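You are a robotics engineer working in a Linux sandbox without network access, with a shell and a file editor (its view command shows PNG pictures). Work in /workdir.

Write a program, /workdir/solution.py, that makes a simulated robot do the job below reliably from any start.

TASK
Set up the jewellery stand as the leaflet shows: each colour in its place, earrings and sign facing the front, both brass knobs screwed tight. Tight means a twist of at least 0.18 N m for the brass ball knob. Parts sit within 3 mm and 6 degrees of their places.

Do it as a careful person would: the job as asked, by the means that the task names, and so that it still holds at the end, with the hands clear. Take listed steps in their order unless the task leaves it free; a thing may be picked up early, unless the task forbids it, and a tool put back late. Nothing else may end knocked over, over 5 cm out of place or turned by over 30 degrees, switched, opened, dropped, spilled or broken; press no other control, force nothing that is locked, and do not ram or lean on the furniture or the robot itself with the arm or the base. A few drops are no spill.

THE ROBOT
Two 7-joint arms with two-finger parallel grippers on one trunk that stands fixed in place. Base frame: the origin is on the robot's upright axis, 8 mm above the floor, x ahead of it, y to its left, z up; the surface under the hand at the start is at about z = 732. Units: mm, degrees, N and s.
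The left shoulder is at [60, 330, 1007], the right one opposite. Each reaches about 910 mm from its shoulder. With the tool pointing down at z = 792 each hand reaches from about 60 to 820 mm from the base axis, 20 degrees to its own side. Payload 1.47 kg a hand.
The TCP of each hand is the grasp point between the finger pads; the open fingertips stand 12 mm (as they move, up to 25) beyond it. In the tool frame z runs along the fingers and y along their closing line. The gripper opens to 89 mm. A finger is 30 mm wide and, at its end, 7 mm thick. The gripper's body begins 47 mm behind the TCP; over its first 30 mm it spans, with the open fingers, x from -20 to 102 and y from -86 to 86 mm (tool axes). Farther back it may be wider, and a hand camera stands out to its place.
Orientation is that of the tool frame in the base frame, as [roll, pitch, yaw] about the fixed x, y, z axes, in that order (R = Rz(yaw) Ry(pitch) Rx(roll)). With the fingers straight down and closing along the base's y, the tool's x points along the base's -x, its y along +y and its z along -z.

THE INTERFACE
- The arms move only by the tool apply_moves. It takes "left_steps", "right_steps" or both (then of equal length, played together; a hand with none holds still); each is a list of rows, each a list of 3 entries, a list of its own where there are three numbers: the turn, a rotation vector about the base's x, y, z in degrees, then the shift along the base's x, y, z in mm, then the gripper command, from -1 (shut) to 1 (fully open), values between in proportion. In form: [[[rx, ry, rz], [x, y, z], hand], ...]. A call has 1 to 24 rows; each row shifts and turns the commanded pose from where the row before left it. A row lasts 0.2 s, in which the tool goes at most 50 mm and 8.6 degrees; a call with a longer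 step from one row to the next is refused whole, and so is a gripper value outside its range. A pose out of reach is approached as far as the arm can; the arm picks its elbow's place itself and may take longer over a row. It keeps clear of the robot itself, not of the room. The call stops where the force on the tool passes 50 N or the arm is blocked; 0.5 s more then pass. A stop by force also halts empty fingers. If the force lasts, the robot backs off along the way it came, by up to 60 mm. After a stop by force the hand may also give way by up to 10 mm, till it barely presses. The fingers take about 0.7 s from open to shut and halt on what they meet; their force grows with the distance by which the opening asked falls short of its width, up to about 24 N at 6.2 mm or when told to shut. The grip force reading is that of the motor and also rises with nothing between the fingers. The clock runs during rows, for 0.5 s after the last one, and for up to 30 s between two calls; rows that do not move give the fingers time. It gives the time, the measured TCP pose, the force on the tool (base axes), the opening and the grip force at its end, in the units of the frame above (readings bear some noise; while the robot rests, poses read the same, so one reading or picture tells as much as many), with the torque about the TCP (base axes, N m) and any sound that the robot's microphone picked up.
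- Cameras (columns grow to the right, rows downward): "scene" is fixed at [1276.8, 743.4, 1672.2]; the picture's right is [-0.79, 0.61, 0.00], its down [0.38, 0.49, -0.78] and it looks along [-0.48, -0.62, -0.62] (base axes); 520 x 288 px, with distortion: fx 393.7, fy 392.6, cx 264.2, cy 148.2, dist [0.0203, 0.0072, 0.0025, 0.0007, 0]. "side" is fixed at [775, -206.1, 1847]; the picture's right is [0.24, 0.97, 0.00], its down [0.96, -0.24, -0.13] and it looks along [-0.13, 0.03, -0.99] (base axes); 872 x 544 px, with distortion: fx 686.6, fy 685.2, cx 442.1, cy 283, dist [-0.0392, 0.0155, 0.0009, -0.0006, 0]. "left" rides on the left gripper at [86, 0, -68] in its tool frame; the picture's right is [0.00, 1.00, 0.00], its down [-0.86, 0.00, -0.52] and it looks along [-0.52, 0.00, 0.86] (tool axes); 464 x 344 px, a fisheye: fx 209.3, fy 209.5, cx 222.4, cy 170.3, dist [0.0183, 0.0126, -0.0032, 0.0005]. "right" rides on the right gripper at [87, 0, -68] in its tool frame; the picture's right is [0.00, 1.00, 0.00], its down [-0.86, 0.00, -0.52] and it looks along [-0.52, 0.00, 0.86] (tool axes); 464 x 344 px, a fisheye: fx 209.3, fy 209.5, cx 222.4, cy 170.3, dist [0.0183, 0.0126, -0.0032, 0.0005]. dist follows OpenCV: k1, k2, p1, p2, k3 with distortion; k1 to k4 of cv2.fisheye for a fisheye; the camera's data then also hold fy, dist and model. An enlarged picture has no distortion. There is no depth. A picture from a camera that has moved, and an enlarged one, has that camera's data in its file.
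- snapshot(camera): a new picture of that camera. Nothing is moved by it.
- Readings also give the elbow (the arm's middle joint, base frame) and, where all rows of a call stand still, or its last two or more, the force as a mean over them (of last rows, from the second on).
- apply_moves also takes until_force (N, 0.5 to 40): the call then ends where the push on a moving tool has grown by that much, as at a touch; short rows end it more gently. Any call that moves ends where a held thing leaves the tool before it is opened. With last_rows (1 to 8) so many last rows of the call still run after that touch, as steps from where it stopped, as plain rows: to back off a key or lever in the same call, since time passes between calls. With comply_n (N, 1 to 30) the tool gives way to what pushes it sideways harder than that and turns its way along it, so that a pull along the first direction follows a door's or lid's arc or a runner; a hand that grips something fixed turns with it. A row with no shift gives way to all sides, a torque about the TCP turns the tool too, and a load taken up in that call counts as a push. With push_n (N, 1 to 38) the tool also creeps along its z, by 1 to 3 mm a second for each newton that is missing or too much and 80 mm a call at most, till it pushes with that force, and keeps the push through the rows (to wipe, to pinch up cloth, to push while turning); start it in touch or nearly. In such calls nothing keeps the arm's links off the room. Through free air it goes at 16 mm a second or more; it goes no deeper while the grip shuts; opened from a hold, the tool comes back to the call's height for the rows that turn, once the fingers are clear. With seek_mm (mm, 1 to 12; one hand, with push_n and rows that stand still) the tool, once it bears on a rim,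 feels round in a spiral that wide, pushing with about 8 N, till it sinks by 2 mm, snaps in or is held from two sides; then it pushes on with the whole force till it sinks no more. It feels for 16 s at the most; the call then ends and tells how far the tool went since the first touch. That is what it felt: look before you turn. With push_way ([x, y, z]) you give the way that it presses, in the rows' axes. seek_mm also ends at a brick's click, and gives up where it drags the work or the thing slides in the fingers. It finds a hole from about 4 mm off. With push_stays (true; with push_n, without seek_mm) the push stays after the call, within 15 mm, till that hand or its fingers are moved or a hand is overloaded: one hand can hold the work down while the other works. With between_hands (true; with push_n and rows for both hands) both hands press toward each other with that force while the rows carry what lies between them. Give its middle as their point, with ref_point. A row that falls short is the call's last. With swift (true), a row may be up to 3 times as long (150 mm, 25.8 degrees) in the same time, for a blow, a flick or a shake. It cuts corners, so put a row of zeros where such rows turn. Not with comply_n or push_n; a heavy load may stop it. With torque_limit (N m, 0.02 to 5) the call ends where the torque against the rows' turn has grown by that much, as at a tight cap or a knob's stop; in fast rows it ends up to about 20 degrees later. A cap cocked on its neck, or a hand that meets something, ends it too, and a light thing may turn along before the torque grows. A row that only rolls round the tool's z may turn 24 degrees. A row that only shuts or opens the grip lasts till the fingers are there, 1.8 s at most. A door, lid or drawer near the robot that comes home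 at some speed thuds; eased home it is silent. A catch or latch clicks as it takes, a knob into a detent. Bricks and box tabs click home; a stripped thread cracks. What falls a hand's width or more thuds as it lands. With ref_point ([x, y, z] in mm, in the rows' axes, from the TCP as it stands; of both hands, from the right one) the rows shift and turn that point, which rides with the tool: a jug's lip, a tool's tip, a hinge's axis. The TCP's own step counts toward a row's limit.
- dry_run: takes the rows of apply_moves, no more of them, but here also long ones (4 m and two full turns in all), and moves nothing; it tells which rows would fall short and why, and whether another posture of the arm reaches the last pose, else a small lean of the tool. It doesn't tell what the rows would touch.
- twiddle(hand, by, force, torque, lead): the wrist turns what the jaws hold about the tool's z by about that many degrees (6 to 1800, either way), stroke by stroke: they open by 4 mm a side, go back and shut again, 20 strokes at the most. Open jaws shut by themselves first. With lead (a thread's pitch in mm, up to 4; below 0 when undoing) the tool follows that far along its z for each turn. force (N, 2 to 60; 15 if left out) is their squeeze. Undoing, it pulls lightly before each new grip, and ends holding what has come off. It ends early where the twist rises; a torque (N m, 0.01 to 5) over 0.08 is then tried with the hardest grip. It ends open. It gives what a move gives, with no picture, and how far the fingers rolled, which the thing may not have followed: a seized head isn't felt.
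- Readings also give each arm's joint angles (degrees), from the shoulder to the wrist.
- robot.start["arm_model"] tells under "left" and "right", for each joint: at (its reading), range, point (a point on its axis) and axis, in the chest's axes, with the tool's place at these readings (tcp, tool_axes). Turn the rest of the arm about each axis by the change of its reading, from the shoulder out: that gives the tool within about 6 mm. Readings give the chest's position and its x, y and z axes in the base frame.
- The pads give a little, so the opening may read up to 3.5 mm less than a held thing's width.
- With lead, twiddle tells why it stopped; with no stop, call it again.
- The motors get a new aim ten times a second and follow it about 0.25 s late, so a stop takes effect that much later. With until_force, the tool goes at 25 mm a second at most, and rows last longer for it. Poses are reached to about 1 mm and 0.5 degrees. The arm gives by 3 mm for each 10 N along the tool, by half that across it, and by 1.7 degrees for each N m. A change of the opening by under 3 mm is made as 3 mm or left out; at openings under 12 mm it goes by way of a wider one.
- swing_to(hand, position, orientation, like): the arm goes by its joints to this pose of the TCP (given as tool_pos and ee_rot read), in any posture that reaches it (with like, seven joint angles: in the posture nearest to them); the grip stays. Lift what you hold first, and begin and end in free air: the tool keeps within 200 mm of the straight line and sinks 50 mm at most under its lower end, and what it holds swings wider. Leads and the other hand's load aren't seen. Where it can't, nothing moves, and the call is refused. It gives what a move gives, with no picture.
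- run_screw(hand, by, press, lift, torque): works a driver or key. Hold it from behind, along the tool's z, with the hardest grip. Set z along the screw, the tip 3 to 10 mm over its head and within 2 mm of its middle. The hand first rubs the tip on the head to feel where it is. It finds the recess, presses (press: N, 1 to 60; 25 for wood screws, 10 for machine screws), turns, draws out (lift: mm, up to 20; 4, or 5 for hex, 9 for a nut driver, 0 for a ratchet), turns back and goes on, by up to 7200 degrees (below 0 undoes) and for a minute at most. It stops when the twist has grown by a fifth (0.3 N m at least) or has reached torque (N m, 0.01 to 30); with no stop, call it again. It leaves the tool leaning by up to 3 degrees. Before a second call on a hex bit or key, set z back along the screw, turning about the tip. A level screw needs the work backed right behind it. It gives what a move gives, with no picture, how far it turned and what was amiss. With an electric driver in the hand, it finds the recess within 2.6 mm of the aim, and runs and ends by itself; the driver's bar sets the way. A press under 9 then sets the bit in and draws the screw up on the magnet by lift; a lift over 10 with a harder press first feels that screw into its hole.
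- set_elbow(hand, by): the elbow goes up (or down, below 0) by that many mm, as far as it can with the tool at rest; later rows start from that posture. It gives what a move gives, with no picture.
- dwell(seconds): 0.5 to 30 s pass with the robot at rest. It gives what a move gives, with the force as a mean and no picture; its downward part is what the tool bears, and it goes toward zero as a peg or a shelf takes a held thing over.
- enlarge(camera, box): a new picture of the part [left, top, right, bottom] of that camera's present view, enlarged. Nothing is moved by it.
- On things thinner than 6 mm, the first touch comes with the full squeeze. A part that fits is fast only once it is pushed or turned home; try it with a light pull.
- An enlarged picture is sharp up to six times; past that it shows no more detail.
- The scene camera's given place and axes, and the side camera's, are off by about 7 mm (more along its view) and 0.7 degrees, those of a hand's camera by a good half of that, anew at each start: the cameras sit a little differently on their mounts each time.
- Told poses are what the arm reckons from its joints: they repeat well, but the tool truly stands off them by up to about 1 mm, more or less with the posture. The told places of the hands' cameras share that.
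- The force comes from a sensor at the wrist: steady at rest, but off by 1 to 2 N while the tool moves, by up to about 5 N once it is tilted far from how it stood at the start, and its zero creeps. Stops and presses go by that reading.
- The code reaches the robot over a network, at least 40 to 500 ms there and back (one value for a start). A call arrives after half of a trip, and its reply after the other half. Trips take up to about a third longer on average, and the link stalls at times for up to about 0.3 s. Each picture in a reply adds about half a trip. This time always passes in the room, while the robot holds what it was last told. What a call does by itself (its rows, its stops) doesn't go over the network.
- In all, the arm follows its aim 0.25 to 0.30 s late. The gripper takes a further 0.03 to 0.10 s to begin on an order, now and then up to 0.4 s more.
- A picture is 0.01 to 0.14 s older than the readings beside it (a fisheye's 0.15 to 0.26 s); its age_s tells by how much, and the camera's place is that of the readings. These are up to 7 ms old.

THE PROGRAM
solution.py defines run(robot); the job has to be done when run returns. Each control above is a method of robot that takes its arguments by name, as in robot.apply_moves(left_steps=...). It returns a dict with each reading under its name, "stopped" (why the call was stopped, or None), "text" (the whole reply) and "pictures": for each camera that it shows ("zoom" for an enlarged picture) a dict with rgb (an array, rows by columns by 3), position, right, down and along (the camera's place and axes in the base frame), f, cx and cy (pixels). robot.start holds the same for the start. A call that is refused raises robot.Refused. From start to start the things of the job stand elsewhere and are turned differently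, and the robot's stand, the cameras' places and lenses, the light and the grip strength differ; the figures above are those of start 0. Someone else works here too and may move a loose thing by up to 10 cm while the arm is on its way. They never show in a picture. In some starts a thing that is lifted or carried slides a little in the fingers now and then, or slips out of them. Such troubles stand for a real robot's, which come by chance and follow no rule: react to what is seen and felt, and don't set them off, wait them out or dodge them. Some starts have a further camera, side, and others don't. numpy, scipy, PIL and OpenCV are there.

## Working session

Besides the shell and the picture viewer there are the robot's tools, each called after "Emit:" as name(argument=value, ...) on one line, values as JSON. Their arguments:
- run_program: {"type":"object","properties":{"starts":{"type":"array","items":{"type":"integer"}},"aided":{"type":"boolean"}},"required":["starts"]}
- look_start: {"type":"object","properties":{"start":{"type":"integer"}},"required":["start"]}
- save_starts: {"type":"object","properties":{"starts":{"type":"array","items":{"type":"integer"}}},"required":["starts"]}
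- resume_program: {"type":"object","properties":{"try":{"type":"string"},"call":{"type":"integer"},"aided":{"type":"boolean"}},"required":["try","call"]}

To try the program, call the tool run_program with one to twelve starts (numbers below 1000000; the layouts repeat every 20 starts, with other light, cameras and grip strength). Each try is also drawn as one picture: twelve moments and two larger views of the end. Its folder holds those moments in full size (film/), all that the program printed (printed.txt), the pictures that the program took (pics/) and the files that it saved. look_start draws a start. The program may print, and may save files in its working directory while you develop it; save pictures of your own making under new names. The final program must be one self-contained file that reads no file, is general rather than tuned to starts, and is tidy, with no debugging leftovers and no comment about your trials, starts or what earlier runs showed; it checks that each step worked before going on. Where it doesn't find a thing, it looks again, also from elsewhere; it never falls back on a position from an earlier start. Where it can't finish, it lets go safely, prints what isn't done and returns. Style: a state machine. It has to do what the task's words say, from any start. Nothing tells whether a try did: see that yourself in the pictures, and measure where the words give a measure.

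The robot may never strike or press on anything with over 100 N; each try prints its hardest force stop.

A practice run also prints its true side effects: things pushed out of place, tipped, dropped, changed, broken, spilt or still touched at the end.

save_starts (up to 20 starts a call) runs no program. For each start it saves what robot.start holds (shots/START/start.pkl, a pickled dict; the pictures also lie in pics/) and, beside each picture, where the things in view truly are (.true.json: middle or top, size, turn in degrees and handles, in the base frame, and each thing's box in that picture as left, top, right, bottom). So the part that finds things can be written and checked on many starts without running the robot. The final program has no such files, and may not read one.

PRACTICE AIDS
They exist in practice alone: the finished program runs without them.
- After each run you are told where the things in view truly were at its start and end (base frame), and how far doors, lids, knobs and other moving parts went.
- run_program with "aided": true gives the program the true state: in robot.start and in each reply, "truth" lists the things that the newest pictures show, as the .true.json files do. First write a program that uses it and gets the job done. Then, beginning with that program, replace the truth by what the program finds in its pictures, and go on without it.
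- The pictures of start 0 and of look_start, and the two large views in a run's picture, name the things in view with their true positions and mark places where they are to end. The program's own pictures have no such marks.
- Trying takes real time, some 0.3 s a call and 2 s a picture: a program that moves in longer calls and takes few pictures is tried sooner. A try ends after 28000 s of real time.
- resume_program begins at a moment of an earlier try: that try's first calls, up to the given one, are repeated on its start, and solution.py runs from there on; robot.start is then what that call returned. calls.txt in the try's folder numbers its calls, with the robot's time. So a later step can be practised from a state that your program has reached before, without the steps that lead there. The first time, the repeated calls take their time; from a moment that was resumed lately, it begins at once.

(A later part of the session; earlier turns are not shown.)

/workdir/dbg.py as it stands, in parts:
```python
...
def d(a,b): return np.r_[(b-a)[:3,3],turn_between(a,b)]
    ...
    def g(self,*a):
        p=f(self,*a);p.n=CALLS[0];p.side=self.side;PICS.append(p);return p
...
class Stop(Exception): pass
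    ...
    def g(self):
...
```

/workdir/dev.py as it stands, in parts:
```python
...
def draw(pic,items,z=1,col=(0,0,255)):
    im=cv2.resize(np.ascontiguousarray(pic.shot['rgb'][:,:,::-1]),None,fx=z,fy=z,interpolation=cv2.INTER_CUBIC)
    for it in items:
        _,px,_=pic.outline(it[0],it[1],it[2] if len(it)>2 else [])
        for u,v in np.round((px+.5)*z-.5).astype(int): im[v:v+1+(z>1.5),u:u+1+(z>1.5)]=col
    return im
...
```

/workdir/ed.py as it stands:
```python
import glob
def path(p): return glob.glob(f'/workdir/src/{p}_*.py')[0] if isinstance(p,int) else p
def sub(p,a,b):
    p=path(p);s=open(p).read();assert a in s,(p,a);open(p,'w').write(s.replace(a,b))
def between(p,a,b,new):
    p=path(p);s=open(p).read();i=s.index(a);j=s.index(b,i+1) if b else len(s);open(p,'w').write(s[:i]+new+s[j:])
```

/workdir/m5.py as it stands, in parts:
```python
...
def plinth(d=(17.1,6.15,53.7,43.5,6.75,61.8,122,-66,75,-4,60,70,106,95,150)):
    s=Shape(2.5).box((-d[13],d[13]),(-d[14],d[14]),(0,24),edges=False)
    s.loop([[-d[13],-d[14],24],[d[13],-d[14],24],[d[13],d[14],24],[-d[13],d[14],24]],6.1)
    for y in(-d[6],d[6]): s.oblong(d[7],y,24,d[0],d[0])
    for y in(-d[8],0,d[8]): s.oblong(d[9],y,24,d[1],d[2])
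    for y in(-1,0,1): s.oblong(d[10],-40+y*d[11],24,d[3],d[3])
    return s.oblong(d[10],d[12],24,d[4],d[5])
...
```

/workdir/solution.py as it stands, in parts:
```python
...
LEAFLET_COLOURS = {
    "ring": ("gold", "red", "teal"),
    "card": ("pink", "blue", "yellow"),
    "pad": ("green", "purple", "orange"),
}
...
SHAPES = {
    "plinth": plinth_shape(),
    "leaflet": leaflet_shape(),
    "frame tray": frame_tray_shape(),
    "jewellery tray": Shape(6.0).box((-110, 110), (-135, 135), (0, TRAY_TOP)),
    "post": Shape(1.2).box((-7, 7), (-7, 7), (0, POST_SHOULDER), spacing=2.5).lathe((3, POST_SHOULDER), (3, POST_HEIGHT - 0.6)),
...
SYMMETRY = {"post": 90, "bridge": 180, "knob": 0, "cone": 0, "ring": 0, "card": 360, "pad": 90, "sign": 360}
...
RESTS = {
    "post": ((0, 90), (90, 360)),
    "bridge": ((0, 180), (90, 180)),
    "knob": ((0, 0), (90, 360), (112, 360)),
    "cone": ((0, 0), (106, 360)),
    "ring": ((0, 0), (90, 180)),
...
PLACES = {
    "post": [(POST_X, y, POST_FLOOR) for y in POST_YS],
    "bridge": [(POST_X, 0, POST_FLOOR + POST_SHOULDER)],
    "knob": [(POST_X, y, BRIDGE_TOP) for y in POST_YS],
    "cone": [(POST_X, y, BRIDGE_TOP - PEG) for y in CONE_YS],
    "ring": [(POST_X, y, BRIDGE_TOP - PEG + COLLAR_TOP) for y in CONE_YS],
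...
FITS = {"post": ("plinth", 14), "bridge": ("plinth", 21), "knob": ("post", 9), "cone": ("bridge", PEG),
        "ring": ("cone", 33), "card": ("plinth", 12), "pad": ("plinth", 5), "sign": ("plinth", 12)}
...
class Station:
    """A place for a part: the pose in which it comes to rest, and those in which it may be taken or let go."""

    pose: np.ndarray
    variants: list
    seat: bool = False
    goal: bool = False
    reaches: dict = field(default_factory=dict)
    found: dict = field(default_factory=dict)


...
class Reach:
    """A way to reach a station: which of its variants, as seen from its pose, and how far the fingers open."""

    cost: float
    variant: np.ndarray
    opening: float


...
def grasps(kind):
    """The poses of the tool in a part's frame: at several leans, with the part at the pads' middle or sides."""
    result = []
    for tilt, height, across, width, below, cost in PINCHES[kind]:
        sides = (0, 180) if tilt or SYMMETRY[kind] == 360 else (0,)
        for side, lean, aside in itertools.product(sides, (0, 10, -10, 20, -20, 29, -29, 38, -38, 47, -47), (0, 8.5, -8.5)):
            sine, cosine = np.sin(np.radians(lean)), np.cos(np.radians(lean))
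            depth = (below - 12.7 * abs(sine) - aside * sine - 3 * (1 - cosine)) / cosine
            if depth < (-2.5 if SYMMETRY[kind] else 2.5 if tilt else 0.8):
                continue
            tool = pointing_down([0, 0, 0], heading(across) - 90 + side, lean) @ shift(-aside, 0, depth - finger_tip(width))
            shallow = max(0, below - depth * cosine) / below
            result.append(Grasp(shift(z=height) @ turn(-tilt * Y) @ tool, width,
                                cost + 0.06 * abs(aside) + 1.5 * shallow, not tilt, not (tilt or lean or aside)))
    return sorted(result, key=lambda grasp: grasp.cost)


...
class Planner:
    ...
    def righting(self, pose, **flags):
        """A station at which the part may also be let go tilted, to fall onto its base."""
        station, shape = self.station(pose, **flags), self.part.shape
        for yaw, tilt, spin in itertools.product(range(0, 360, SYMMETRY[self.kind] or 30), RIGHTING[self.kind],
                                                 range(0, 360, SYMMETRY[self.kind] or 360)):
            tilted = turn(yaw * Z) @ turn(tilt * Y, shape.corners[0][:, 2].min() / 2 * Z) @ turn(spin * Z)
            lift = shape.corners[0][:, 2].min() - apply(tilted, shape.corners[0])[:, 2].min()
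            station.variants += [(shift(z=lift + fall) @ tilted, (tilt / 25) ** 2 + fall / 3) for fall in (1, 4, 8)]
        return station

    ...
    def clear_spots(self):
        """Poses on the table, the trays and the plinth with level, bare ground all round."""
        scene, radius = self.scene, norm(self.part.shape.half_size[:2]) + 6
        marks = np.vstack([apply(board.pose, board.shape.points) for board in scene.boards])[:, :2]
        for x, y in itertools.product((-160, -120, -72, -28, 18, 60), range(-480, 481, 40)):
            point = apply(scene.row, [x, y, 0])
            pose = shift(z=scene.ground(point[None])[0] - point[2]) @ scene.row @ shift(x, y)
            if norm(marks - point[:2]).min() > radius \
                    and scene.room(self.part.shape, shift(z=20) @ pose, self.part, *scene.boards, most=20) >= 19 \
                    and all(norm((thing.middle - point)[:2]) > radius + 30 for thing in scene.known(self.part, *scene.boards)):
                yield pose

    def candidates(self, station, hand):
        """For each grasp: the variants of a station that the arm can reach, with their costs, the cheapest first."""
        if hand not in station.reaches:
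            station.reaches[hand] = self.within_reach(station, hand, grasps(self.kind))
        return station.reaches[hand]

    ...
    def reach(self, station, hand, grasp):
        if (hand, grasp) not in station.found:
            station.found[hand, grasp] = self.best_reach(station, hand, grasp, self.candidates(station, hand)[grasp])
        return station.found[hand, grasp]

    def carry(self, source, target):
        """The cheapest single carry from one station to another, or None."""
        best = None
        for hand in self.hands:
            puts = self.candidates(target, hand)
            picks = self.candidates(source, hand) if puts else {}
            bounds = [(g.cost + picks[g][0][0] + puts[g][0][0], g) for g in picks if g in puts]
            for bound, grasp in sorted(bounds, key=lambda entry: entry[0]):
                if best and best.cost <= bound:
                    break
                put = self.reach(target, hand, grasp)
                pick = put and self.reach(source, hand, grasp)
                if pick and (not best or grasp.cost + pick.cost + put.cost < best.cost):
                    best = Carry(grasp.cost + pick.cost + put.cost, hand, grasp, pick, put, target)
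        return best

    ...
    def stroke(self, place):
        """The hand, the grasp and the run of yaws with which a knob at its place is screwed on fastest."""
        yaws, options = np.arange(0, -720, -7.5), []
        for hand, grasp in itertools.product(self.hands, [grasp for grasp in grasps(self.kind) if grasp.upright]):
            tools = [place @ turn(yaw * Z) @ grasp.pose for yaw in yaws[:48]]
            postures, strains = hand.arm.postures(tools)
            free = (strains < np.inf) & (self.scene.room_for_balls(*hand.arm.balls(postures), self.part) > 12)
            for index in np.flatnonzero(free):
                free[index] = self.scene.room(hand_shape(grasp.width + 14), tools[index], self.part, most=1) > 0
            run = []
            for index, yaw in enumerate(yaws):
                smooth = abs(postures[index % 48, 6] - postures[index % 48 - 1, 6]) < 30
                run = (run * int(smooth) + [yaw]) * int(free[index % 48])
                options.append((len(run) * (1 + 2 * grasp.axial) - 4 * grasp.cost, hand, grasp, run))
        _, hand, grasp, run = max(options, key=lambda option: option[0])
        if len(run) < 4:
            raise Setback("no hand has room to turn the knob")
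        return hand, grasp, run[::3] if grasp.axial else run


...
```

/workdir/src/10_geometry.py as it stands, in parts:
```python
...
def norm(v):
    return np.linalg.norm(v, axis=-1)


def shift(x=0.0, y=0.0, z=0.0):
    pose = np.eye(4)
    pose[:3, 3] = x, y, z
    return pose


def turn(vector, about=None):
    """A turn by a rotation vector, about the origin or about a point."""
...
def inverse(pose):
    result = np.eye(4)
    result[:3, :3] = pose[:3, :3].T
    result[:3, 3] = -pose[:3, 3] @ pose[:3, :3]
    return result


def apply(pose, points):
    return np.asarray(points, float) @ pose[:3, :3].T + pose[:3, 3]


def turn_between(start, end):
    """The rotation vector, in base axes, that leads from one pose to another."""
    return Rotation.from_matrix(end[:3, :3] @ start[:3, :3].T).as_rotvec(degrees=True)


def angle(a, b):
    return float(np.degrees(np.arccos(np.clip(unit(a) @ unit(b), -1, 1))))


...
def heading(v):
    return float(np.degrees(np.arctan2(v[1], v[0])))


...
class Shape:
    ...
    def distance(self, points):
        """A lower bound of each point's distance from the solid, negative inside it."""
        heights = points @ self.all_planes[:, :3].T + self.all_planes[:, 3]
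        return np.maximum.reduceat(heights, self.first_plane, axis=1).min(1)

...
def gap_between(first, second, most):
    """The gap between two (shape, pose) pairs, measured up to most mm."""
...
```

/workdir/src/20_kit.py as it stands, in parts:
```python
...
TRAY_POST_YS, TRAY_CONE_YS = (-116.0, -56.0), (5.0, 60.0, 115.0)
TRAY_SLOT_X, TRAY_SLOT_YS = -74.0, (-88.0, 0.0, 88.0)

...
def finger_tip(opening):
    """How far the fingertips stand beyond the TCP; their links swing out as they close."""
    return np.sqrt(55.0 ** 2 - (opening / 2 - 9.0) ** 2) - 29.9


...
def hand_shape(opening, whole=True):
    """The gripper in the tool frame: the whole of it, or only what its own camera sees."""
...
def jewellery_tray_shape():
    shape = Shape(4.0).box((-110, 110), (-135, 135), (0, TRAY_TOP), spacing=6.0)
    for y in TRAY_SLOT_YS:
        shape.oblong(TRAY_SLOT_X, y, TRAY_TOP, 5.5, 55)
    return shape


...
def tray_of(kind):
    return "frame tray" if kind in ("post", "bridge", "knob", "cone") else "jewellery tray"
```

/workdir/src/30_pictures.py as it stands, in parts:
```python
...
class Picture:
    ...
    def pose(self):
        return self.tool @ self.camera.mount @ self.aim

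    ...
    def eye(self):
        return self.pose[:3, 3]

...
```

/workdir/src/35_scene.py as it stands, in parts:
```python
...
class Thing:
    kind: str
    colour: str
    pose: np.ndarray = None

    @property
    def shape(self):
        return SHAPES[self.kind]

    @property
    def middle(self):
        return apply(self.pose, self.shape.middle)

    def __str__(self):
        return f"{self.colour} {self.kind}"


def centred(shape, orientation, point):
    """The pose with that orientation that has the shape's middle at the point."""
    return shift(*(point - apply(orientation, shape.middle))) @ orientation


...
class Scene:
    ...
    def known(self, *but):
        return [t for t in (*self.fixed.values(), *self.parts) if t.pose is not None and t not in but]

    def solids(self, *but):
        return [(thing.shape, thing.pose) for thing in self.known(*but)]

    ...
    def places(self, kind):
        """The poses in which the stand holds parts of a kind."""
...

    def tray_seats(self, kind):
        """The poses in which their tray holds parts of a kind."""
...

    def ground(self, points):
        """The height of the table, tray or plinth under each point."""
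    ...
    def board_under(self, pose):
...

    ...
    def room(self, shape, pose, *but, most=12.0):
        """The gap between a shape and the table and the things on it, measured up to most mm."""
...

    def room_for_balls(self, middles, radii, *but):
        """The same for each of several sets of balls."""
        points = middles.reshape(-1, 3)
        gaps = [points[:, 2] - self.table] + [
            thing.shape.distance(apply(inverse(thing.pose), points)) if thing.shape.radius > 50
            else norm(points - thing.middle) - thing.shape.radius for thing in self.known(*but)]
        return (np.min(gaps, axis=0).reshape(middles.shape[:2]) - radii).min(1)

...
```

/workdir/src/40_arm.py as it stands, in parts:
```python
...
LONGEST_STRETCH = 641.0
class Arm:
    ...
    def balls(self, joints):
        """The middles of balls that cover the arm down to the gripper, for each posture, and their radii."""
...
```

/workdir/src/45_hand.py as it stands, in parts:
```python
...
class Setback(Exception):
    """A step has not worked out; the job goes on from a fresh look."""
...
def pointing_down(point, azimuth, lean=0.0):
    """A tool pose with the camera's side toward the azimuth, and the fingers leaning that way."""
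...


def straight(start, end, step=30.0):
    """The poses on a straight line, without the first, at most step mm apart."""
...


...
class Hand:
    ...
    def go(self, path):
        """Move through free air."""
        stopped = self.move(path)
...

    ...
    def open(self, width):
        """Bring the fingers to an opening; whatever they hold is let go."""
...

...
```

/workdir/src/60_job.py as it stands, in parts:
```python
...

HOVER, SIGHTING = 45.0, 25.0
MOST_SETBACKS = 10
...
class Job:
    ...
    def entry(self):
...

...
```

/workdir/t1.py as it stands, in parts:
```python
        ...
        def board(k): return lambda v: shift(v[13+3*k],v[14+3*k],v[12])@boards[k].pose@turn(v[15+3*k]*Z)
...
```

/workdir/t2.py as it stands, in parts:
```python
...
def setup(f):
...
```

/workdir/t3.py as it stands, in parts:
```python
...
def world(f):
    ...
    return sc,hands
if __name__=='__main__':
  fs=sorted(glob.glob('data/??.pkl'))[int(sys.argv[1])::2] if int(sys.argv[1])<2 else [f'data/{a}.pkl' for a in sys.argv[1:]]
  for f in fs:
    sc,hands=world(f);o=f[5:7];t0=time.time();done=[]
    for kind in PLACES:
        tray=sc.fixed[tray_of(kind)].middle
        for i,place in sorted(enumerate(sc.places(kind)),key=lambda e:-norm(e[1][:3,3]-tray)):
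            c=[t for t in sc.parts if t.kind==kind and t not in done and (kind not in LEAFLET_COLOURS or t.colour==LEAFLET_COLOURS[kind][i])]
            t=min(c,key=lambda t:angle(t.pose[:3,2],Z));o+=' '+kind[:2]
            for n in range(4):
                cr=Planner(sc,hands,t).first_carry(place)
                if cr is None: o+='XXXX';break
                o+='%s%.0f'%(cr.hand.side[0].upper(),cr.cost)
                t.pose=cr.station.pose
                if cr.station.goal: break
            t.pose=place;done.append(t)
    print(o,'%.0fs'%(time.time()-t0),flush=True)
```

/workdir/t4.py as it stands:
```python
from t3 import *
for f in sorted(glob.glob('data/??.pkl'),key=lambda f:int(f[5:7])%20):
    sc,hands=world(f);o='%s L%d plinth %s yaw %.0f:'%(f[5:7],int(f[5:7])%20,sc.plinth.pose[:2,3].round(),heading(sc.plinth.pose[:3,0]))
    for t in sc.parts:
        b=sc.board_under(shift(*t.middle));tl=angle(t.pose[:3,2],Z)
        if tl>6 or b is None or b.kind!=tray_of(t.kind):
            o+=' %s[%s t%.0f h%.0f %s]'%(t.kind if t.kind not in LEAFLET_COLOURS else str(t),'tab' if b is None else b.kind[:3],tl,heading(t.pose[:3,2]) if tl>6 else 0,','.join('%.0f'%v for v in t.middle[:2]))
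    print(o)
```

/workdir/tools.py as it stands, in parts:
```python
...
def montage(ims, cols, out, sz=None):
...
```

View /workdir/v/a.png

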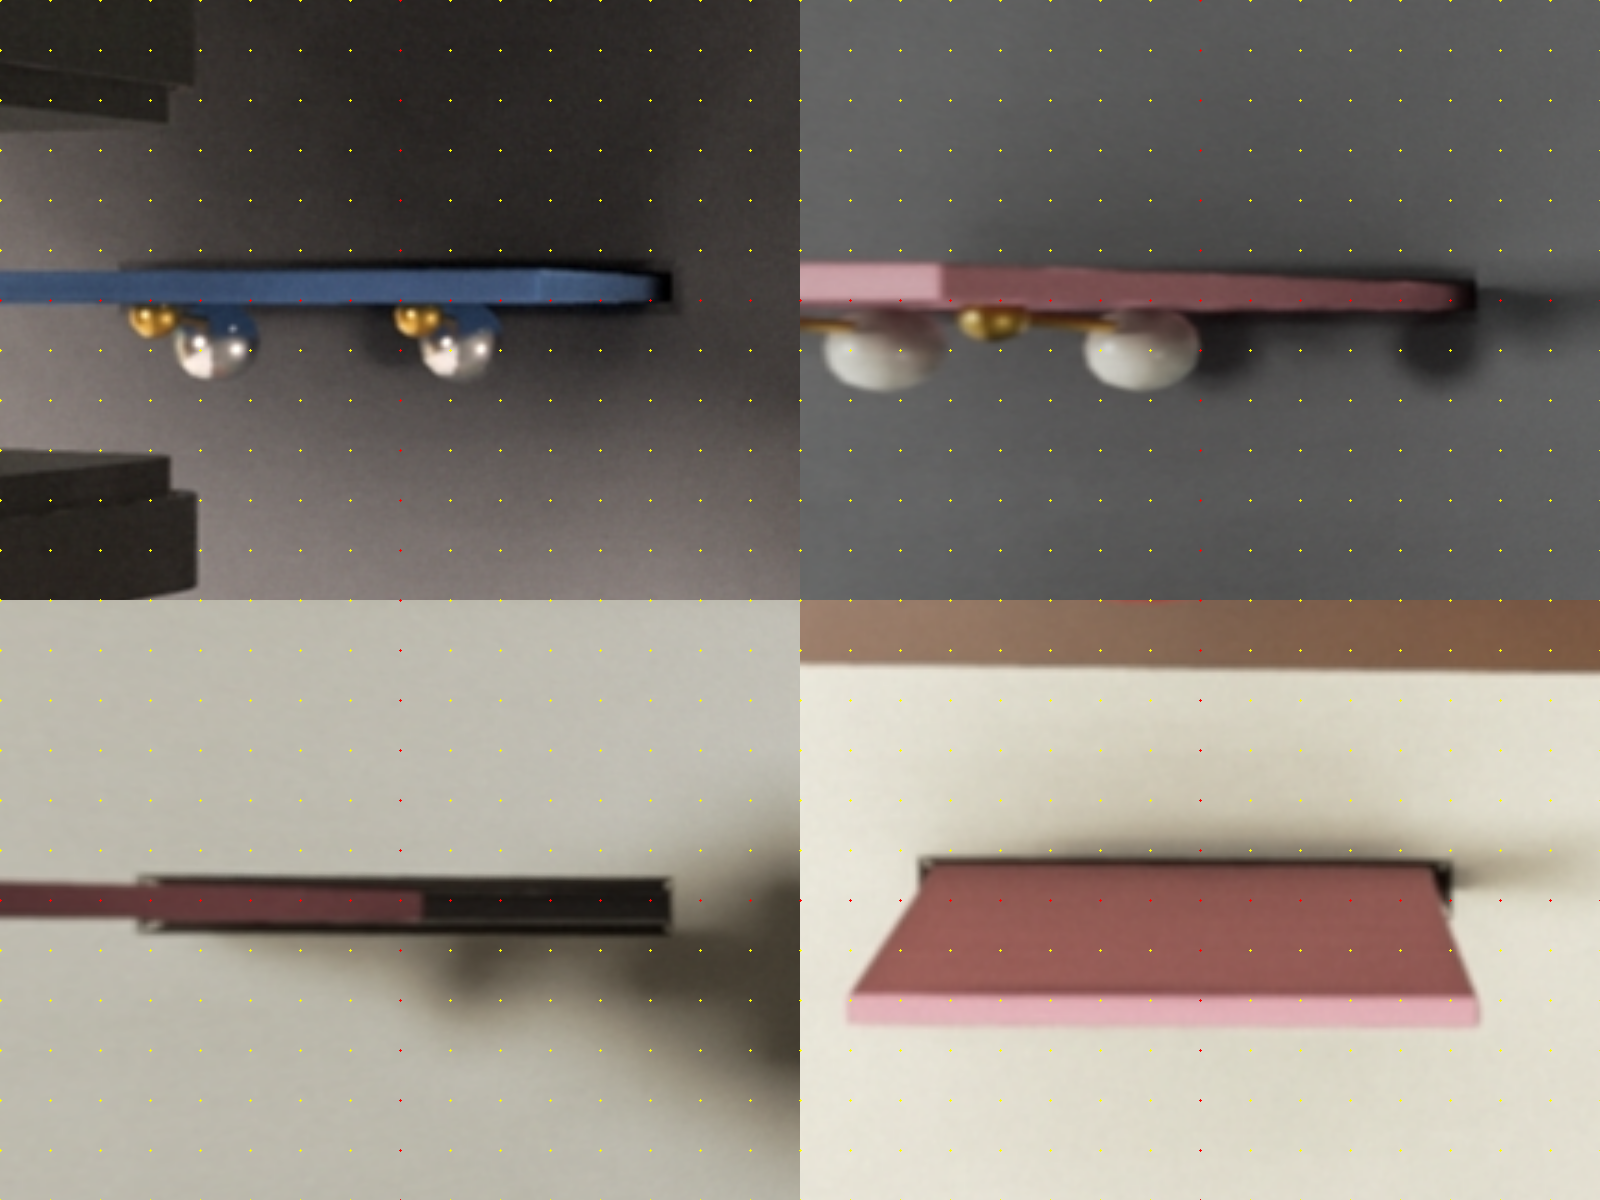

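```bash
cd /workdir && cat > e4.py <<'E'
from ed import *
sub(20,'TRAY_TOP, 5.5, 55)','TRAY_TOP, 3.4, 54.4)')
sub(20,'= -74.0, (-88.0','= -74.8, (-88.0')
E
python3 e4.py; cat > src/50_plan.py <<'E'
# ---------------------------------------------------------------------------
# Planning: which hand takes a part how, and where it is set down on the way
# ---------------------------------------------------------------------------

LEAST_ROOM = 0.9
HOVER = 45.0

# How parts are pinched: the part's tilt as in RESTS, the height of the pinched spot along its z, the
# closing axis, the width, how far the fingers reach down past that spot, and a cost.
PINCHES = {
    "post": [(0, 74, Y, 14, 14, 0), (90, 58, Y, 14, 5.5, 1)],
    "bridge": [(0, 7, X, 42, 5.6, 0)],
    "knob": [(0, 8.5, Y, 25, 6, 0), (100, 6.3, Y, 25, 8, 1)],
    "cone": [(0, 16, Y, 25, 5.5, 0), (106, 14.5, Y, 25, 9, 1)],
    "ring": [(0, 5.5, Y, 23, 4.2, 0), (50, 4, Y, 23, 5, 1), (90, 4, Y, 23, 6, 1)],
    "card": [(0, 58, X, 2.4, 8, 0), (0, 61, X, 2.4, 5, 0.5)],
    "pad": [(0, 12, Y, 39.6, 5.5, 0), (90, 8, Y, 39.6, 4, 1), (180, 6, Y, 39.6, 6, 1)],
    "sign": [(0, 44, X, 3, 10, 0), (0, 42, Y, 58, 10, 4)],
}
# How far from the middle of the pads the pinched spot may be.
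ASIDES = {"bridge": (30, 60), "card": (8, 16), "pad": (9, 17, 24), "sign": (9, 18)}

# The tilts from which a part falls onto its base when it is let go.
RIGHTING = {"cone": (18, 28, 36), "knob": (15, 30), "ring": (15, 30, 45), "pad": (20, 40, 55)}


@dataclass(eq=False)
class Grasp:
    pose: np.ndarray
    width: float
    cost: float = 0.0
    upright: bool = False
    axial: bool = False


@dataclass(eq=False)
class Station:
    """A place for a part: the pose in which it comes to rest, and those in which it may be taken or let go."""

    pose: np.ndarray
    variants: list
    seat: bool = False
    goal: bool = False


@dataclass
class Reach:
    """A way to reach a station: which of its variants, as seen from its pose, and how far the fingers open."""

    cost: float
    station: Station
    variant: np.ndarray
    opening: float


@dataclass
class Move:
    """A hand's move with a part, which it carries or, with its fingertips on top, drags."""

    hand: Hand
    grasp: Grasp
    pick: Reach
    put: Reach
    drags: bool = False

    @property
    def cost(self):
        return self.grasp.cost + self.pick.cost + self.put.cost


def both_ways(values):
    return [0] + [sign * value for value in values for sign in (1, -1)]


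@functools.lru_cache(maxsize=None)
def grasps(kind):
    """The poses of the tool in a part's frame: at several leans, with the part at the pads' middle or sides."""
    result, leans = [], both_ways(range(7, 50, 6 if kind in ("card", "pad", "sign") else 10))
    for tilt, height, across, width, below, cost in PINCHES[kind]:
        sides, tip = (0, 180) if tilt or SYMMETRY[kind] == 360 else (0,), finger_tip(width)
        pad = np.array(list(itertools.product(np.arange(-14.5, 15), [width / 2 - 0.6], tip - np.arange(0.5, 38))))
        for side, lean, aside in itertools.product(sides, leans, both_ways(ASIDES.get(kind, [8.5]))):
            sine, cosine = np.sin(np.radians(lean)), np.cos(np.radians(lean))
            depth = (below - 12.7 * abs(sine) - aside * sine - 3 * (1 - cosine)) / cosine
            tool = pointing_down([0, 0, 0], heading(across) - 90 + side, lean) @ shift(-aside, 0, depth - tip)
            tool = shift(z=height) @ turn(-tilt * Y) @ tool
            if SYMMETRY[kind]:
                area = (SHAPES[kind].distance(apply(tool, pad)) < 0).sum()
                firm, frailty = area > 24, 50 / max(area, 1) + 1.2 * abs(aside) / SHAPES[kind].radius
            else:
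                firm, frailty = depth > (2.5 if tilt else 0.8), 0.06 * abs(aside) + 1.5 * max(0, 1 - depth * cosine / below)
            if firm:
                result.append(Grasp(tool, width, cost + frailty, not tilt, not (tilt or lean or aside)))
    return result


def spins(kind):
    return [turn(yaw * Z) for yaw in range(0, 360, SYMMETRY[kind] or 15)]


def tilt_of(pose):
    return angle(pose[:3, 2], Z)


class Planner:
    """Finds the next move of a part. It shuns the pairs of hand and grasp that have failed before."""

    def __init__(self, scene, hands, part, failed=()):
        self.scene, self.hands, self.part, self.kind, self.failed = scene, hands, part, part.kind, failed
        self.source = self.station(part.pose)
        self.candidates = functools.lru_cache(maxsize=None)(self.within_reach)
        self.reach = functools.lru_cache(maxsize=None)(self.best_reach)

    def station(self, pose, cost=0.0, **flags):
        return Station(pose, [(spin, cost) for spin in spins(self.kind)], **flags)

    def righting(self, pose):
        """A station at which the part may also be let go tilted, to fall onto its base."""
        station, base = self.station(pose), self.part.shape.corners[0]
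        for yaw, tilt, spin in itertools.product(range(0, 360, SYMMETRY[self.kind] or 30), RIGHTING[self.kind],
                                                 range(0, 360, SYMMETRY[self.kind] or 360)):
            tilted = turn(yaw * Z) @ turn(tilt * Y, base[:, 2].min() / 2 * Z) @ turn(spin * Z)
            lift = base[:, 2].min() - apply(tilted, base if self.kind == "cone" else self.part.shape.cloud)[:, 2].min()
            station.variants += [(shift(z=lift + fall) @ tilted, (tilt / 25) ** 2 + fall / 3) for fall in (1, 4, 8)]
        return station

    def free_seats(self):
        """Stations at the empty seats in the part's tray and on the stand."""
        scene, kind, stations = self.scene, self.kind, []
        sockets = np.array([seat[:2, 3] for seat in scene.tray_seats("post")])
        on_stand = {"bridge": [], "knob": [], "card": scene.places("card") + scene.places("sign")}.get(kind)
        for cost, seats in ((1 + 3 * (kind == "card"), scene.tray_seats(kind)),
                            (0, scene.places(kind) if on_stand is None else on_stand)):
            for seat in seats:
                if not scene.in_the_way(self.part, way_into(kind, seat)):
                    wide = kind == "cone" and norm(sockets - seat[:2, 3]).min() < 1
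                    stations.append(self.righting(seat) if wide else self.station(seat, cost, seat=True))
        return stations

    def clear_spots(self):
        """Poses on the table, the trays and the plinth with level, bare ground all round."""
        scene, radius = self.scene, self.part.shape.radius + 3
        marks = np.vstack([apply(board.pose, np.vstack([board.shape.points, board.shape.skin])) for board in scene.boards])
        for x, y in itertools.product((-200, -160, -120, -72, -28, 18, 60), range(-560, 561, 40)):
            point = apply(scene.row, [x, y, 0])
            point[2] = scene.ground(point[None])[0]
            if norm((marks - point)[:, :2]).min() > radius and all(
                    thing.shape.distance(apply(inverse(thing.pose), point + np.outer([10, 50, 90], Z))).min() > radius + 18
                    for thing in scene.known(self.part, *scene.boards)):
                yield shift(*point) @ turn(heading(scene.row[:3, 0]) * Z)

    def nearest_first(self, stations, *ends):
        return sorted(stations, key=lambda s: sum(norm((s.pose - end.pose)[:3, 3]) ** 1.2 for end in (self.source, *ends)))

    def standing_spots(self):
        lying = tilt_of(self.source.pose) > 15 and self.kind in RIGHTING
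        return [self.righting(pose) if lying else self.station(pose) for pose in self.clear_spots()]

    def lying_spots(self):
        """Stations at which the part lies on its side, pointing in various directions."""
        shape, spots = self.part.shape, self.nearest_first(map(self.station, self.clear_spots()))
        lying = centred(shape, turn(RESTS[self.kind][1][0] * Y), np.zeros(3))
        lying = shift(z=-apply(lying, shape.cloud)[:, 2].min()) @ lying
        return [self.station(spot.pose @ turn(yaw * Z) @ lying) for spot in spots[:40:5] for yaw in range(0, 360, 45)]

    def within_reach(self, station, hand, usable=None):
        """For each grasp: the variants of a station that the arm can reach, with their costs, the cheapest first."""
        usable = usable or grasps(self.kind)
        variants, extras = map(np.array, zip(*station.variants))
        tools = station.pose @ variants[None] @ np.array([grasp.pose for grasp in usable])[:, None]
        leans = np.degrees(np.arccos(np.clip(-tools[..., 2, 2], -1, 1)))
        stretches = norm(tools[..., :3, 3] - 247 * tools[..., :3, 2] - hand.arm.shoulder)
        which = np.argwhere((leans < 62) & (stretches < LONGEST_STRETCH + 80) & (np.abs(tools[..., 2, 1]) < 0.55))
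        result = {}
        if len(which):
            tools, leans = tools[tuple(which.T)], leans[tuple(which.T)]
            postures, strains = hand.arm.postures(tools)
            gaps = self.scene.room_for_balls(*hand.arm.balls(postures), self.part)
            costs = strains + (leans / 30) ** 2 + extras[which[:, 1]] + np.maximum(25 - gaps, 0) / 6
            costs[gaps < 6] = np.inf
            for index in np.argsort(costs)[:np.isfinite(costs).sum()]:
                result.setdefault(usable[which[index, 0]], []).append((costs[index], variants[which[index, 1]]))
        return result

    def best_reach(self, station, hand, grasp, usable=None):
        """The cheapest way to reach a station with a grasp that leaves room for the hand, or None."""
        best = None
        for cost, variant in self.candidates(station, hand, usable).get(grasp, []):
            if best and best.cost <= cost:
                break
            tool = station.pose @ variant @ grasp.pose
            for margin in (6, 10, 16):
                opening = max(13, round(grasp.width + margin))
                if self.scene.room(hand_shape(opening), tool, self.part, most=2) < LEAST_ROOM:
                    break
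                gap = min(self.scene.room(hand_shape(opening), shift(z=z) @ tool, self.part, most=7) for z in (6, 25, HOVER))
                if gap < LEAST_ROOM or hand.arm.postures(shift(z=HOVER) @ tool)[1][0] == np.inf:
                    break
                total = cost + (16 - margin) / 10 + 4 * (1 - gap / 7) ** 2
                if not best or total < best.cost:
                    best = Reach(total, station, variant, opening)
        return best

    def carry(self, source, target):
        """The cheapest single carry from one station to another, or None."""
        best, least = None, np.inf
        for hand in self.hands:
            picks = self.candidates(source, hand, None)
            puts = self.candidates(target, hand, None) if picks else {}
            bounds = [(g.cost + picks[g][0][0] + puts[g][0][0], g) for g in picks if g in puts]
            for bound, grasp in sorted(bounds, key=lambda entry: entry[0]):
                if least <= bound:
                    break
                pick = self.reach(source, hand, grasp)
                put = pick and self.reach(target, hand, grasp)
                if put:
                    move = Move(hand, grasp, pick, put)
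                    cost = move.cost + sum(2 for other, tried in self.failed
                                           if other is hand and norm(turn_between(tried.pose, grasp.pose)) < 8)
                    if cost < least:
                        best, least = move, cost
        return best

    def first_carry(self, place):
        """The first carry of the shortest way to the part's place, or None."""
        source, goal = self.source, self.station(place, seat=True, goal=True)
        if not any(self.reach(source, hand, grasp) for hand in self.hands for grasp in self.candidates(source, hand, None)):
            return None
        direct = self.carry(source, goal)
        if direct and direct.cost < 10:
            return direct
        ways, onward = [(direct.cost - 6, direct)] if direct else [], []
        waypoints = [station for station in self.free_seats() if norm((station.pose - place)[:3, 3]) > 10]
        waypoints += self.standing_spots() if self.kind in ("knob", "ring", "pad") else []
        waypoints = [station for station in self.nearest_first(waypoints, goal)
                     if norm((station.pose - source.pose)[:3, 3]) > 10 or tilt_of(source.pose) > 15]
        for station in waypoints:
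            last = self.carry(self.station(station.pose), goal)
            first = last and self.carry(source, station)
            onward += [station] if last else []
            ways += [(first.cost + last.cost, first)] if first else []
            if len(ways) >= 5 or (len(onward) >= 12 and tilt_of(source.pose) > 45):
                break
        if not ways:
            for station in self.lying_spots() if tilt_of(source.pose) > 45 else waypoints:
                first = self.carry(source, station)
                seconds = (self.carry(station, later) for later in onward[:6] if first)
                ways += [(first.cost + second.cost, first) for second in itertools.islice(filter(None, seconds), 2)]
                if len(ways) >= 8:
                    break
        return min(ways, key=lambda way: way[0])[1] if ways else None

    def carry_aside(self, other, way):
        """A carry that takes the part well out of the way of another one, or None."""
        stations = self.nearest_first(self.free_seats()) + self.nearest_first(self.standing_spots())
        for station in stations:
            if self.scene.board_under(station.pose) is not self.scene.plinth and all(
                    gap_between((self.part.shape, station.pose), (other.shape, pose), 32) >= 32 for pose in way):
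                move = self.carry(self.source, station)
                if move and move.put.cost < move.pick.cost + 1.5:
                    return move
        return None

    def put_down(self, hand, grasp, stations):
        """A way to the first of the stations that a hand reaches with the grasp that it has, or None."""
        return next(filter(None, (self.best_reach(station, hand, grasp, (grasp,)) for station in stations)), None)

    def laid_level(self, pose):
        """The pose let down onto the ground, or None if the part might tip or catch on an edge there."""
        shape, steps = self.part.shape, np.linspace(-1, 1, 41)
        half = np.abs(pose[2, :3]) < 0.7
        grid = np.array(list(itertools.product(*[steps if level else [0] for level in half])))
        heights = self.scene.ground(apply(pose, shape.middle + grid * (shape.half_size + 4)))
        bearing = grid[heights == heights.max()][:, half]
        drop = apply(pose, shape.cloud)[:, 2].min() - heights.max()
        if drop < -2 or max(*bearing.min(0), *-bearing.max(0)) > -0.25:
            return None
        return shift(z=-drop) @ pose

    def drag(self, place):
        """A move that drags the part toward the robot until it can be taken, or None."""
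        scene, part, drags = self.scene, self.part, []
        middle, top = part.middle, apply(part.pose, part.shape.corners[0])[:, 2].max()
        hand = min(self.hands, key=lambda one: norm(middle - one.arm.shoulder))
        axes = [X] if self.kind == "bridge" else np.eye(3)
        azimuth = heading(max((sign * part.pose[:3, :3] @ axis for axis in axes for sign in (1, -1)),
                              key=lambda way: way[:2] @ (middle - hand.arm.shoulder)[:2]))
        opening, outward = round(min(60, 0.8 * part.shape.radius)), turn(azimuth * Z)[:3, 0]
        tips = apply(shift(z=-finger_tip(opening)), hand_shape(opening).corners[0]) * [1, 0, 1]
        for lean in range(0, 60, 4):
            tool = pointing_down([*middle[:2], top], azimuth, lean)
            tool = tool @ shift(*-tips[apply(tool, tips)[:, 2].argmin()]) @ shift(z=-finger_tip(opening))
            if (hand.arm.postures([tool, shift(z=HOVER) @ tool])[1] < np.inf).all():
                break
        else:
            return None
        touch = Grasp(inverse(part.pose) @ tool, opening)
        for pull, yaw in itertools.product(range(18, 190, 12), both_ways((10, 20))):
            end = self.laid_level(shift(*-pull * outward) @ turn(yaw * Z, middle) @ part.pose)
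            if end is None or np.radians(abs(yaw)) * part.shape.radius > 0.6 * pull:
                continue
            blockers = scene.in_the_way(part, way_along(part.pose, end))
            cleared = scene.without(part, *blockers)
            postures, strains = hand.arm.postures(end @ touch.pose)
            if strains[0] == np.inf or cleared.room_for_balls(*hand.arm.balls(postures))[0] < 10 \
                    or any(cleared.room(hand_shape(opening), pose) < 1 for pose in straight(tool, end @ touch.pose, 15)):
                continue
            short = Planner(cleared, self.hands, Thing(part.kind, part.colour, shift(*6 * outward) @ end))
            if short.carry(short.source, short.station(place) if self.kind == "bridge" else short.source):
                cost = (pull + abs(yaw)) / 40 + len(blockers)
                drags.append(Move(hand, touch, Reach(0, self.source, np.eye(4), opening),
                                  Reach(cost, self.station(end), np.eye(4), opening), True))
            if len(drags) >= 10:
                break
        return min(drags, key=lambda move: move.cost, default=None)

    def stroke(self, place):
        """The hand, the grasp and the run of yaws with which a knob at its place is screwed on fastest."""
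        yaws, options = np.arange(0, -720, -7.5), []
        for hand, grasp in itertools.product(self.hands, [grasp for grasp in grasps(self.kind) if grasp.upright]):
            tools = [place @ turn(yaw * Z) @ grasp.pose for yaw in yaws[:48]]
            postures, strains = hand.arm.postures(tools)
            free = (strains < np.inf) & (self.scene.room_for_balls(*hand.arm.balls(postures), self.part) > 12)
            for index in np.flatnonzero(free):
                free[index] = self.scene.room(hand_shape(grasp.width + 14), tools[index], self.part, most=1) > 0
            run = []
            for index, yaw in enumerate(yaws):
                smooth = abs(postures[index % 48, 6] - postures[index % 48 - 1, 6]) < 30
                run = (run * int(smooth) + [yaw]) * int(free[index % 48])
                options.append((len(run) * (1 + 2 * grasp.axial) - 4 * grasp.cost, hand, grasp, run))
        _, hand, grasp, run = max(options, key=lambda option: option[0])
        if len(run) < 4:
            raise Setback("no hand has room to turn the knob")
        return hand, grasp, run[::3] if grasp.axial else run


def way_into(kind, seat):
    """The poses through which a part comes down into a seat."""
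    return [shift(z=z) @ seat for z in np.arange(0, FITS[kind][1] + 26, 12)]


def way_along(start, end):
    """The poses through which a part is dragged."""
    return straight(shift(z=(end - start)[2, 3]) @ start, end, 15)
E
cat > e4.py <<'E'
from ed import *
sub(35,'''    @property
    def row(self):''','''    def without(self, *parts):
        scene = copy.copy(self)
        scene.parts = [part for part in self.parts if part not in parts]
        return scene

    @property
    def row(self):''')
sub(35,'''    def room_for_balls(self''','''    def in_the_way(self, part, poses):
        """The other parts that a part would touch in any of these poses, except those that it is built onto."""
        def built_in(other):
            return other.kind != part.kind and any(norm((place - other.pose)[:3, 3]) < 7 for place in self.places(other.kind))

        return [other for other in self.known(part, *self.fixed.values()) if not built_in(other)
                and any(gap_between((part.shape, pose), (other.shape, other.pose), 3) < 3 for pose in poses)]

    def room_for_balls(self''')
sub(60,'HOVER, SIGHTING = 45.0, 25.0','SIGHTING = 25.0')
s=open('t3.py').read();i=s.index("if __name__")
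open('t3.py','w').write(s[:i]+'''if __name__=='__main__':
  fs=sorted(glob.glob('data/??.pkl'))[int(sys.argv[1])::2] if int(sys.argv[1])<2 else [f'data/{a}.pkl' for a in sys.argv[1:]]
  for f in fs:
    sc,hands=world(f);o=f[5:7];t0=time.time();done=[]
    for kind in PLACES:
        tray=sc.fixed[tray_of(kind)].middle;todo=sorted(enumerate(sc.places(kind)),key=lambda e:-norm(e[1][:3,3]-tray));fails=[]
        while todo:
            i,place=todo.pop(0)
            c=[t for t in sc.parts if t.kind==kind and t not in done and (kind not in LEAFLET_COLOURS or t.colour==LEAFLET_COLOURS[kind][i])]
            t=min(c,key=lambda t:(fails.count(t),angle(t.pose[:3,2],Z)));o+=' '+kind[:2]
            for n in range(8):
                t1=time.time();way=way_into(kind,place);bl=sc.in_the_way(t,way);cr=None;m=t
                if not bl:
                    P=Planner(sc,hands,t);cr=P.first_carry(place) or P.drag(place)
                    if cr and cr.drags: way=way_along(t.pose,cr.put.station.pose);bl=sc.in_the_way(t,way)
                if bl: m=bl[0];cr=Planner(sc,hands,m).carry_aside(t,way);o+='{%s}'%m.kind[:2]
                if time.time()-t1>8: o+='(%.0fs)'%(time.time()-t1)
                if cr is None: o+='XXXX';break
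                o+='D%.0f/%.0f'%(norm(d(m.pose,cr.put.station.pose)[:2]),d(m.pose,cr.put.station.pose)[5]) if cr.drags else '%s%.0f'%(cr.hand.side[0].upper(),cr.cost)
                m.pose=cr.put.station.pose
                if cr.put.station.goal: break
            if cr is None and t not in fails and todo: fails.append(t);todo.append((i,place));continue
            t.pose=place;done.append(t)
    print(o,'%.0fs'%(time.time()-t0),flush=True)
''')
E
python3 e4.py; rm data/*.parts; export OMP_NUM_THREADS=1 OPENBLAS_NUM_THREADS=1; (python3 t3.py 0 > o0.txt 2>&1 &) ; timeout 560 python3 t3.py 1 > o1.txt 2>&1; cat o0.txt o1.txt | sort
```

```text
20 poR0 poR0 brR1 knR0 knR0 coR0 coR0 coR1R8R0 riL1 riL0 riXXXX caL5 caR2 caL2 paL0R2 paL0R2 paL2 siL3 13s
21 poR1 poR0 br{kn}R1{kn}R1D66/0R2 knR1 knR0 coR1 coR4 coR9R0 riL1 riL0 ri(9s)L14L0 caL3 caL2 caL2 paL3R4 paL3 paL1 siL2 21s
26 poR1 poR0 br{kn}R1{kn}R3D78/0R3 knR2 knR3 coR2R9R2 coR13R1 coR8R1 riL2 riL1 riXXXX caL6 caL3 caL2 paL0R8R4 paL0R8R7 paL2 siL4 30s
35 poR1 poR0 br{kn}R1{kn}R1D66/0R2 knR2 knR0 coD18/0XXXX coR2R8R0 coR12R0 coR2R8R1 riL0 riL0 riL0 caL3 caL2 caL2 paL2R3 paL2 paL1 siL2 26s
42 poR0 poR0 br{kn}R0{kn}R0D54/0R2 knR1 knR0 coR0 coR0 coR9R0 riL3 riL2 riL2 caD54/0D18/0D18/0D18/0D18/0D18/0D18/0D18/0 caR3 caL5R4 paL1R7R1 paL1R7R1 paL1R7R2 siL10 56s
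43 poR1 poR0 br{kn}R3{kn}R2{co}R1D78/10R3 knR3 knR0 coR1 coR1 coR2R9R1 riL1 riL0 riL0 caL3 caL2 caL2 paL1R2 paL3 paL1 siL1 12s
44 poR1 poR0 br{kn}R0{kn}R2D54/0R2 knR1 knR2 coR1 coR0 coR2R8R0 riL1 riL1 riL0 caL6 caL3 caL2 paL3R3 paL2R4 paL2 siL3 18s
45 poR0 poR0 brR1 knR1 knR0 coR0 coR8R0 coR11R0 riL0 riL0 riL0 caL3 caL2 caL2 paL4 paL1 paL1 siL2 10s
47 poR1 poR0 brR2 knR1 knR0 coR1 coR0 coR10R0 riL0 riL0 riL0 caL4 caL2 caL2 paL1R2 paL3 paL1 siL3 7s
48 poR0L0 poR0 br{kn}R0{kn}R2D66/0R4 knR6 knR2 coR3 coR2 coR2 riL0 riL0 riL8 caL3 caL2 caL2 paL5 paL1 paL1 siL3 8s
49 poR0 poR0 brR1 knR0 knR0 coR0 coR1 coR13R0 riL2 riL1 riL1 caL4R5 caL7 caL4 paL2R3 paL2R3 paL5 siL7 13s
50 poR0 poR0 brR1 knR0 knR14R0 coR0 coR1 coR1 riL1 riL0 riL0 caL4 caL2 caL2 paL1R1 paL4 paL1 siL2 8s
51 poR1 poR0 brR1 knR2 knD138/0R10R10R0 coR10R1 coR1R9R0 coR1R9R0 riR4 riL3 riL3 caL2R2 caR3 caL3 paL4 paL4 paL3 siL3 29s
52 poR7 poR0 br{kn}R0D54/0R3 knR6 knR4R8R0 coR4 coL1 coR8R1 riL0 riL0 riL1 caL3 caL3 caL2 paL5 paL2 paL1 siL5 13s
53 poR0L0 poR0 br{kn}R0{kn}R1D54/0R3 knR6 knR1 coR5 coR2 coR1 riL0 riL0 riL0 caL3 caL2 caL2 paL2 paL1 paL0 siL1 10s
54 poR1L0 poR1 br{kn}R2D78/10L9 knR9 knD66/0R5 coR4 coR2 coR8R2 riL0 riL0 riL0 caL3 caL2 caXXXX paL5 paL1 paL0 siL1 10s
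56 poR2 poR0 brR1 knR2 knR0 coR1 coR0 coR9R0 riL0 riL0 riL0 caL3 caL2 caL2 paL3 paL1 paL1 siL2 8s
57 poR1 poR0 br{kn}R3{kn}R1D78/0R3 knR3 knR0 coR1 coR0 coR0 riL1 riL0 riL0 caL4 caL2 caL2 paL0R5 paL4 paL1 siL2 10s
59 poR0 poR0 br{kn}R0{kn}R1D54/0R1 knR1 knR1 coR0 coR8R0 coR9R0 riL1 riL0 riL0 caL4 caL2 caL2 paL1R1 paL3 paL1 siL2 11s
```

```bash
cd /workdir && python3 t4.py | grep -E "^(20|26|51|54|52)"; cat > m3.py <<'E'
from t3 import *
ims=[]
for n in (20,26,21,48):
    sc,get,T=setup(f'data/{n}.pkl');sc,hands=world(f'data/{n}.pkl');t=[t for t in sc.parts if t.colour=='teal'][0]
    ims+=[draw(p,[(u.shape,u.pose,sc.solids(u)) for u in sc.known()]) for p in get('teal')+get('teal2')]
    print(n,apply(inverse(sc.plinth.pose),t.middle),apply(inverse(sc.boards[2].pose),t.middle),[(x['centre'],x['tilt']) for x in T if 'teal' in x['name']],t.middle)
montage(ims,4,'v/a.png')
sc,hands=world('data/54.pkl');t=[t for t in sc.parts if t.kind=='knob'];print([u.middle for u in t])
t=max(t,key=lambda u:u.middle[0]);P=Planner(sc,hands,t);C=P.candidates(P.source,hands[1],None);print(len(C))
for g in C:
    c,v=C[g][0];T=t.pose@v@g.pose;print('%.1f'%c,angle(T[:3,2],-Z),[sc.room(hand_shape(31),shift(z=z)@T,t) for z in(0,6,25)],hands[1].arm.postures(shift(z=45)@T)[1])
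E
python3 m3.py
```

```text
20 L0 plinth [666. -87.] yaw -2: cone[tab t0 h0 517,-538] cone[tab t1 h0 654,-262] cone[tab t106 h-179 491,-394] teal ring[tab t1 h0 631,95]
26 L6 plinth [743.  31.] yaw 9: cone[tab t106 h-173 637,-392] cone[tab t105 h-170 610,-274] cone[tab t105 h101 698,-155] teal ring[tab t49 h-78 673,206]
51 L11 plinth [ 641. -117.] yaw 164: knob[fra t174 h63 605,-478] cone[tab t106 h154 431,-442] cone[tab t105 h159 515,-281] cone[tab t106 h153 414,-500]
52 L12 plinth [731. 106.] yaw 0: knob[tab t90 h-89 759,-389] cone[tab t0 h0 602,-267] cone[tab t1 h0 622,-89] cone[tab t105 h-88 705,-435] teal ring[tab t0 h0 718,301]
54 L14 plinth [698. 192.] yaw 13: knob[tab t0 h0 853,-290] cone[tab t0 h0 697,-282] cone[tab t0 h0 640,-135] cone[tab t106 h-166 649,-48] yellow card[jew t173 h126 606,511]
20 [-41.58 181.2    3.08] [ -21.44 -148.87    3.08] [([632.0, 96.0, 739.0], 0)] [630.84  95.1  736.19]
26 [-40.63 184.7   11.9 ] [ -20.59 -144.95   11.9 ] [([674.0, 207.0, 748.0], 50)] [673.04 206.45 748.09]
21 [-24.04 197.54  10.97] [ -29.39 -149.65   10.98] [([650.0, 236.0, 742.0], 90)] [648.78 235.16 740.85]
48 [-18.53 185.06  10.54] [   1.42 -144.87   10.54] [([680.0, 317.0, 761.0], 54)] [679.91 315.97 759.72]
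[array([ 814.46, -168.22,  776.04]), array([ 853.33, -289.8 ,  759.9 ])]
8
1.0 27.225143910552966 [np.float64(-6.4438186668952255), np.float64(-5.6186979163850665), np.float64(4.961446711450053)] [0.16]
1.7 37.319314770395195 [np.float64(-5.239757365088337), np.float64(-5.255374908827207), np.float64(-7.232136916091058)] [0.12]
2.5 37.39267375067584 [np.float64(-6.118153426119029), np.float64(-4.525175347866234), np.float64(-6.616658943879543)] [0.94]
2.6 27.114987217484753 [np.float64(-6.044079959403149), np.float64(-5.223074447001068), np.float64(3.065688779583425)] [1.7]
2.8 47.22373020563711 [np.float64(-7.199113786680812), np.float64(-5.827267641558251), np.float64(-17.52496381603825)] [inf]
3.8 47.43941684398646 [np.float64(-10.900429104023374), np.float64(-4.900429104023374), np.float64(3.414559832749319)] [1.12]
5.0 53.223483436704726 [np.float64(-15.43941947923895), np.float64(-9.43941947923895), np.float64(-6.125781605989122)] [0.]
5.0 53.4393928649593 [np.float64(-41.89318523825659), np.float64(-35.89318523825659), np.float64(-16.893185238256592)] [1.6]
```

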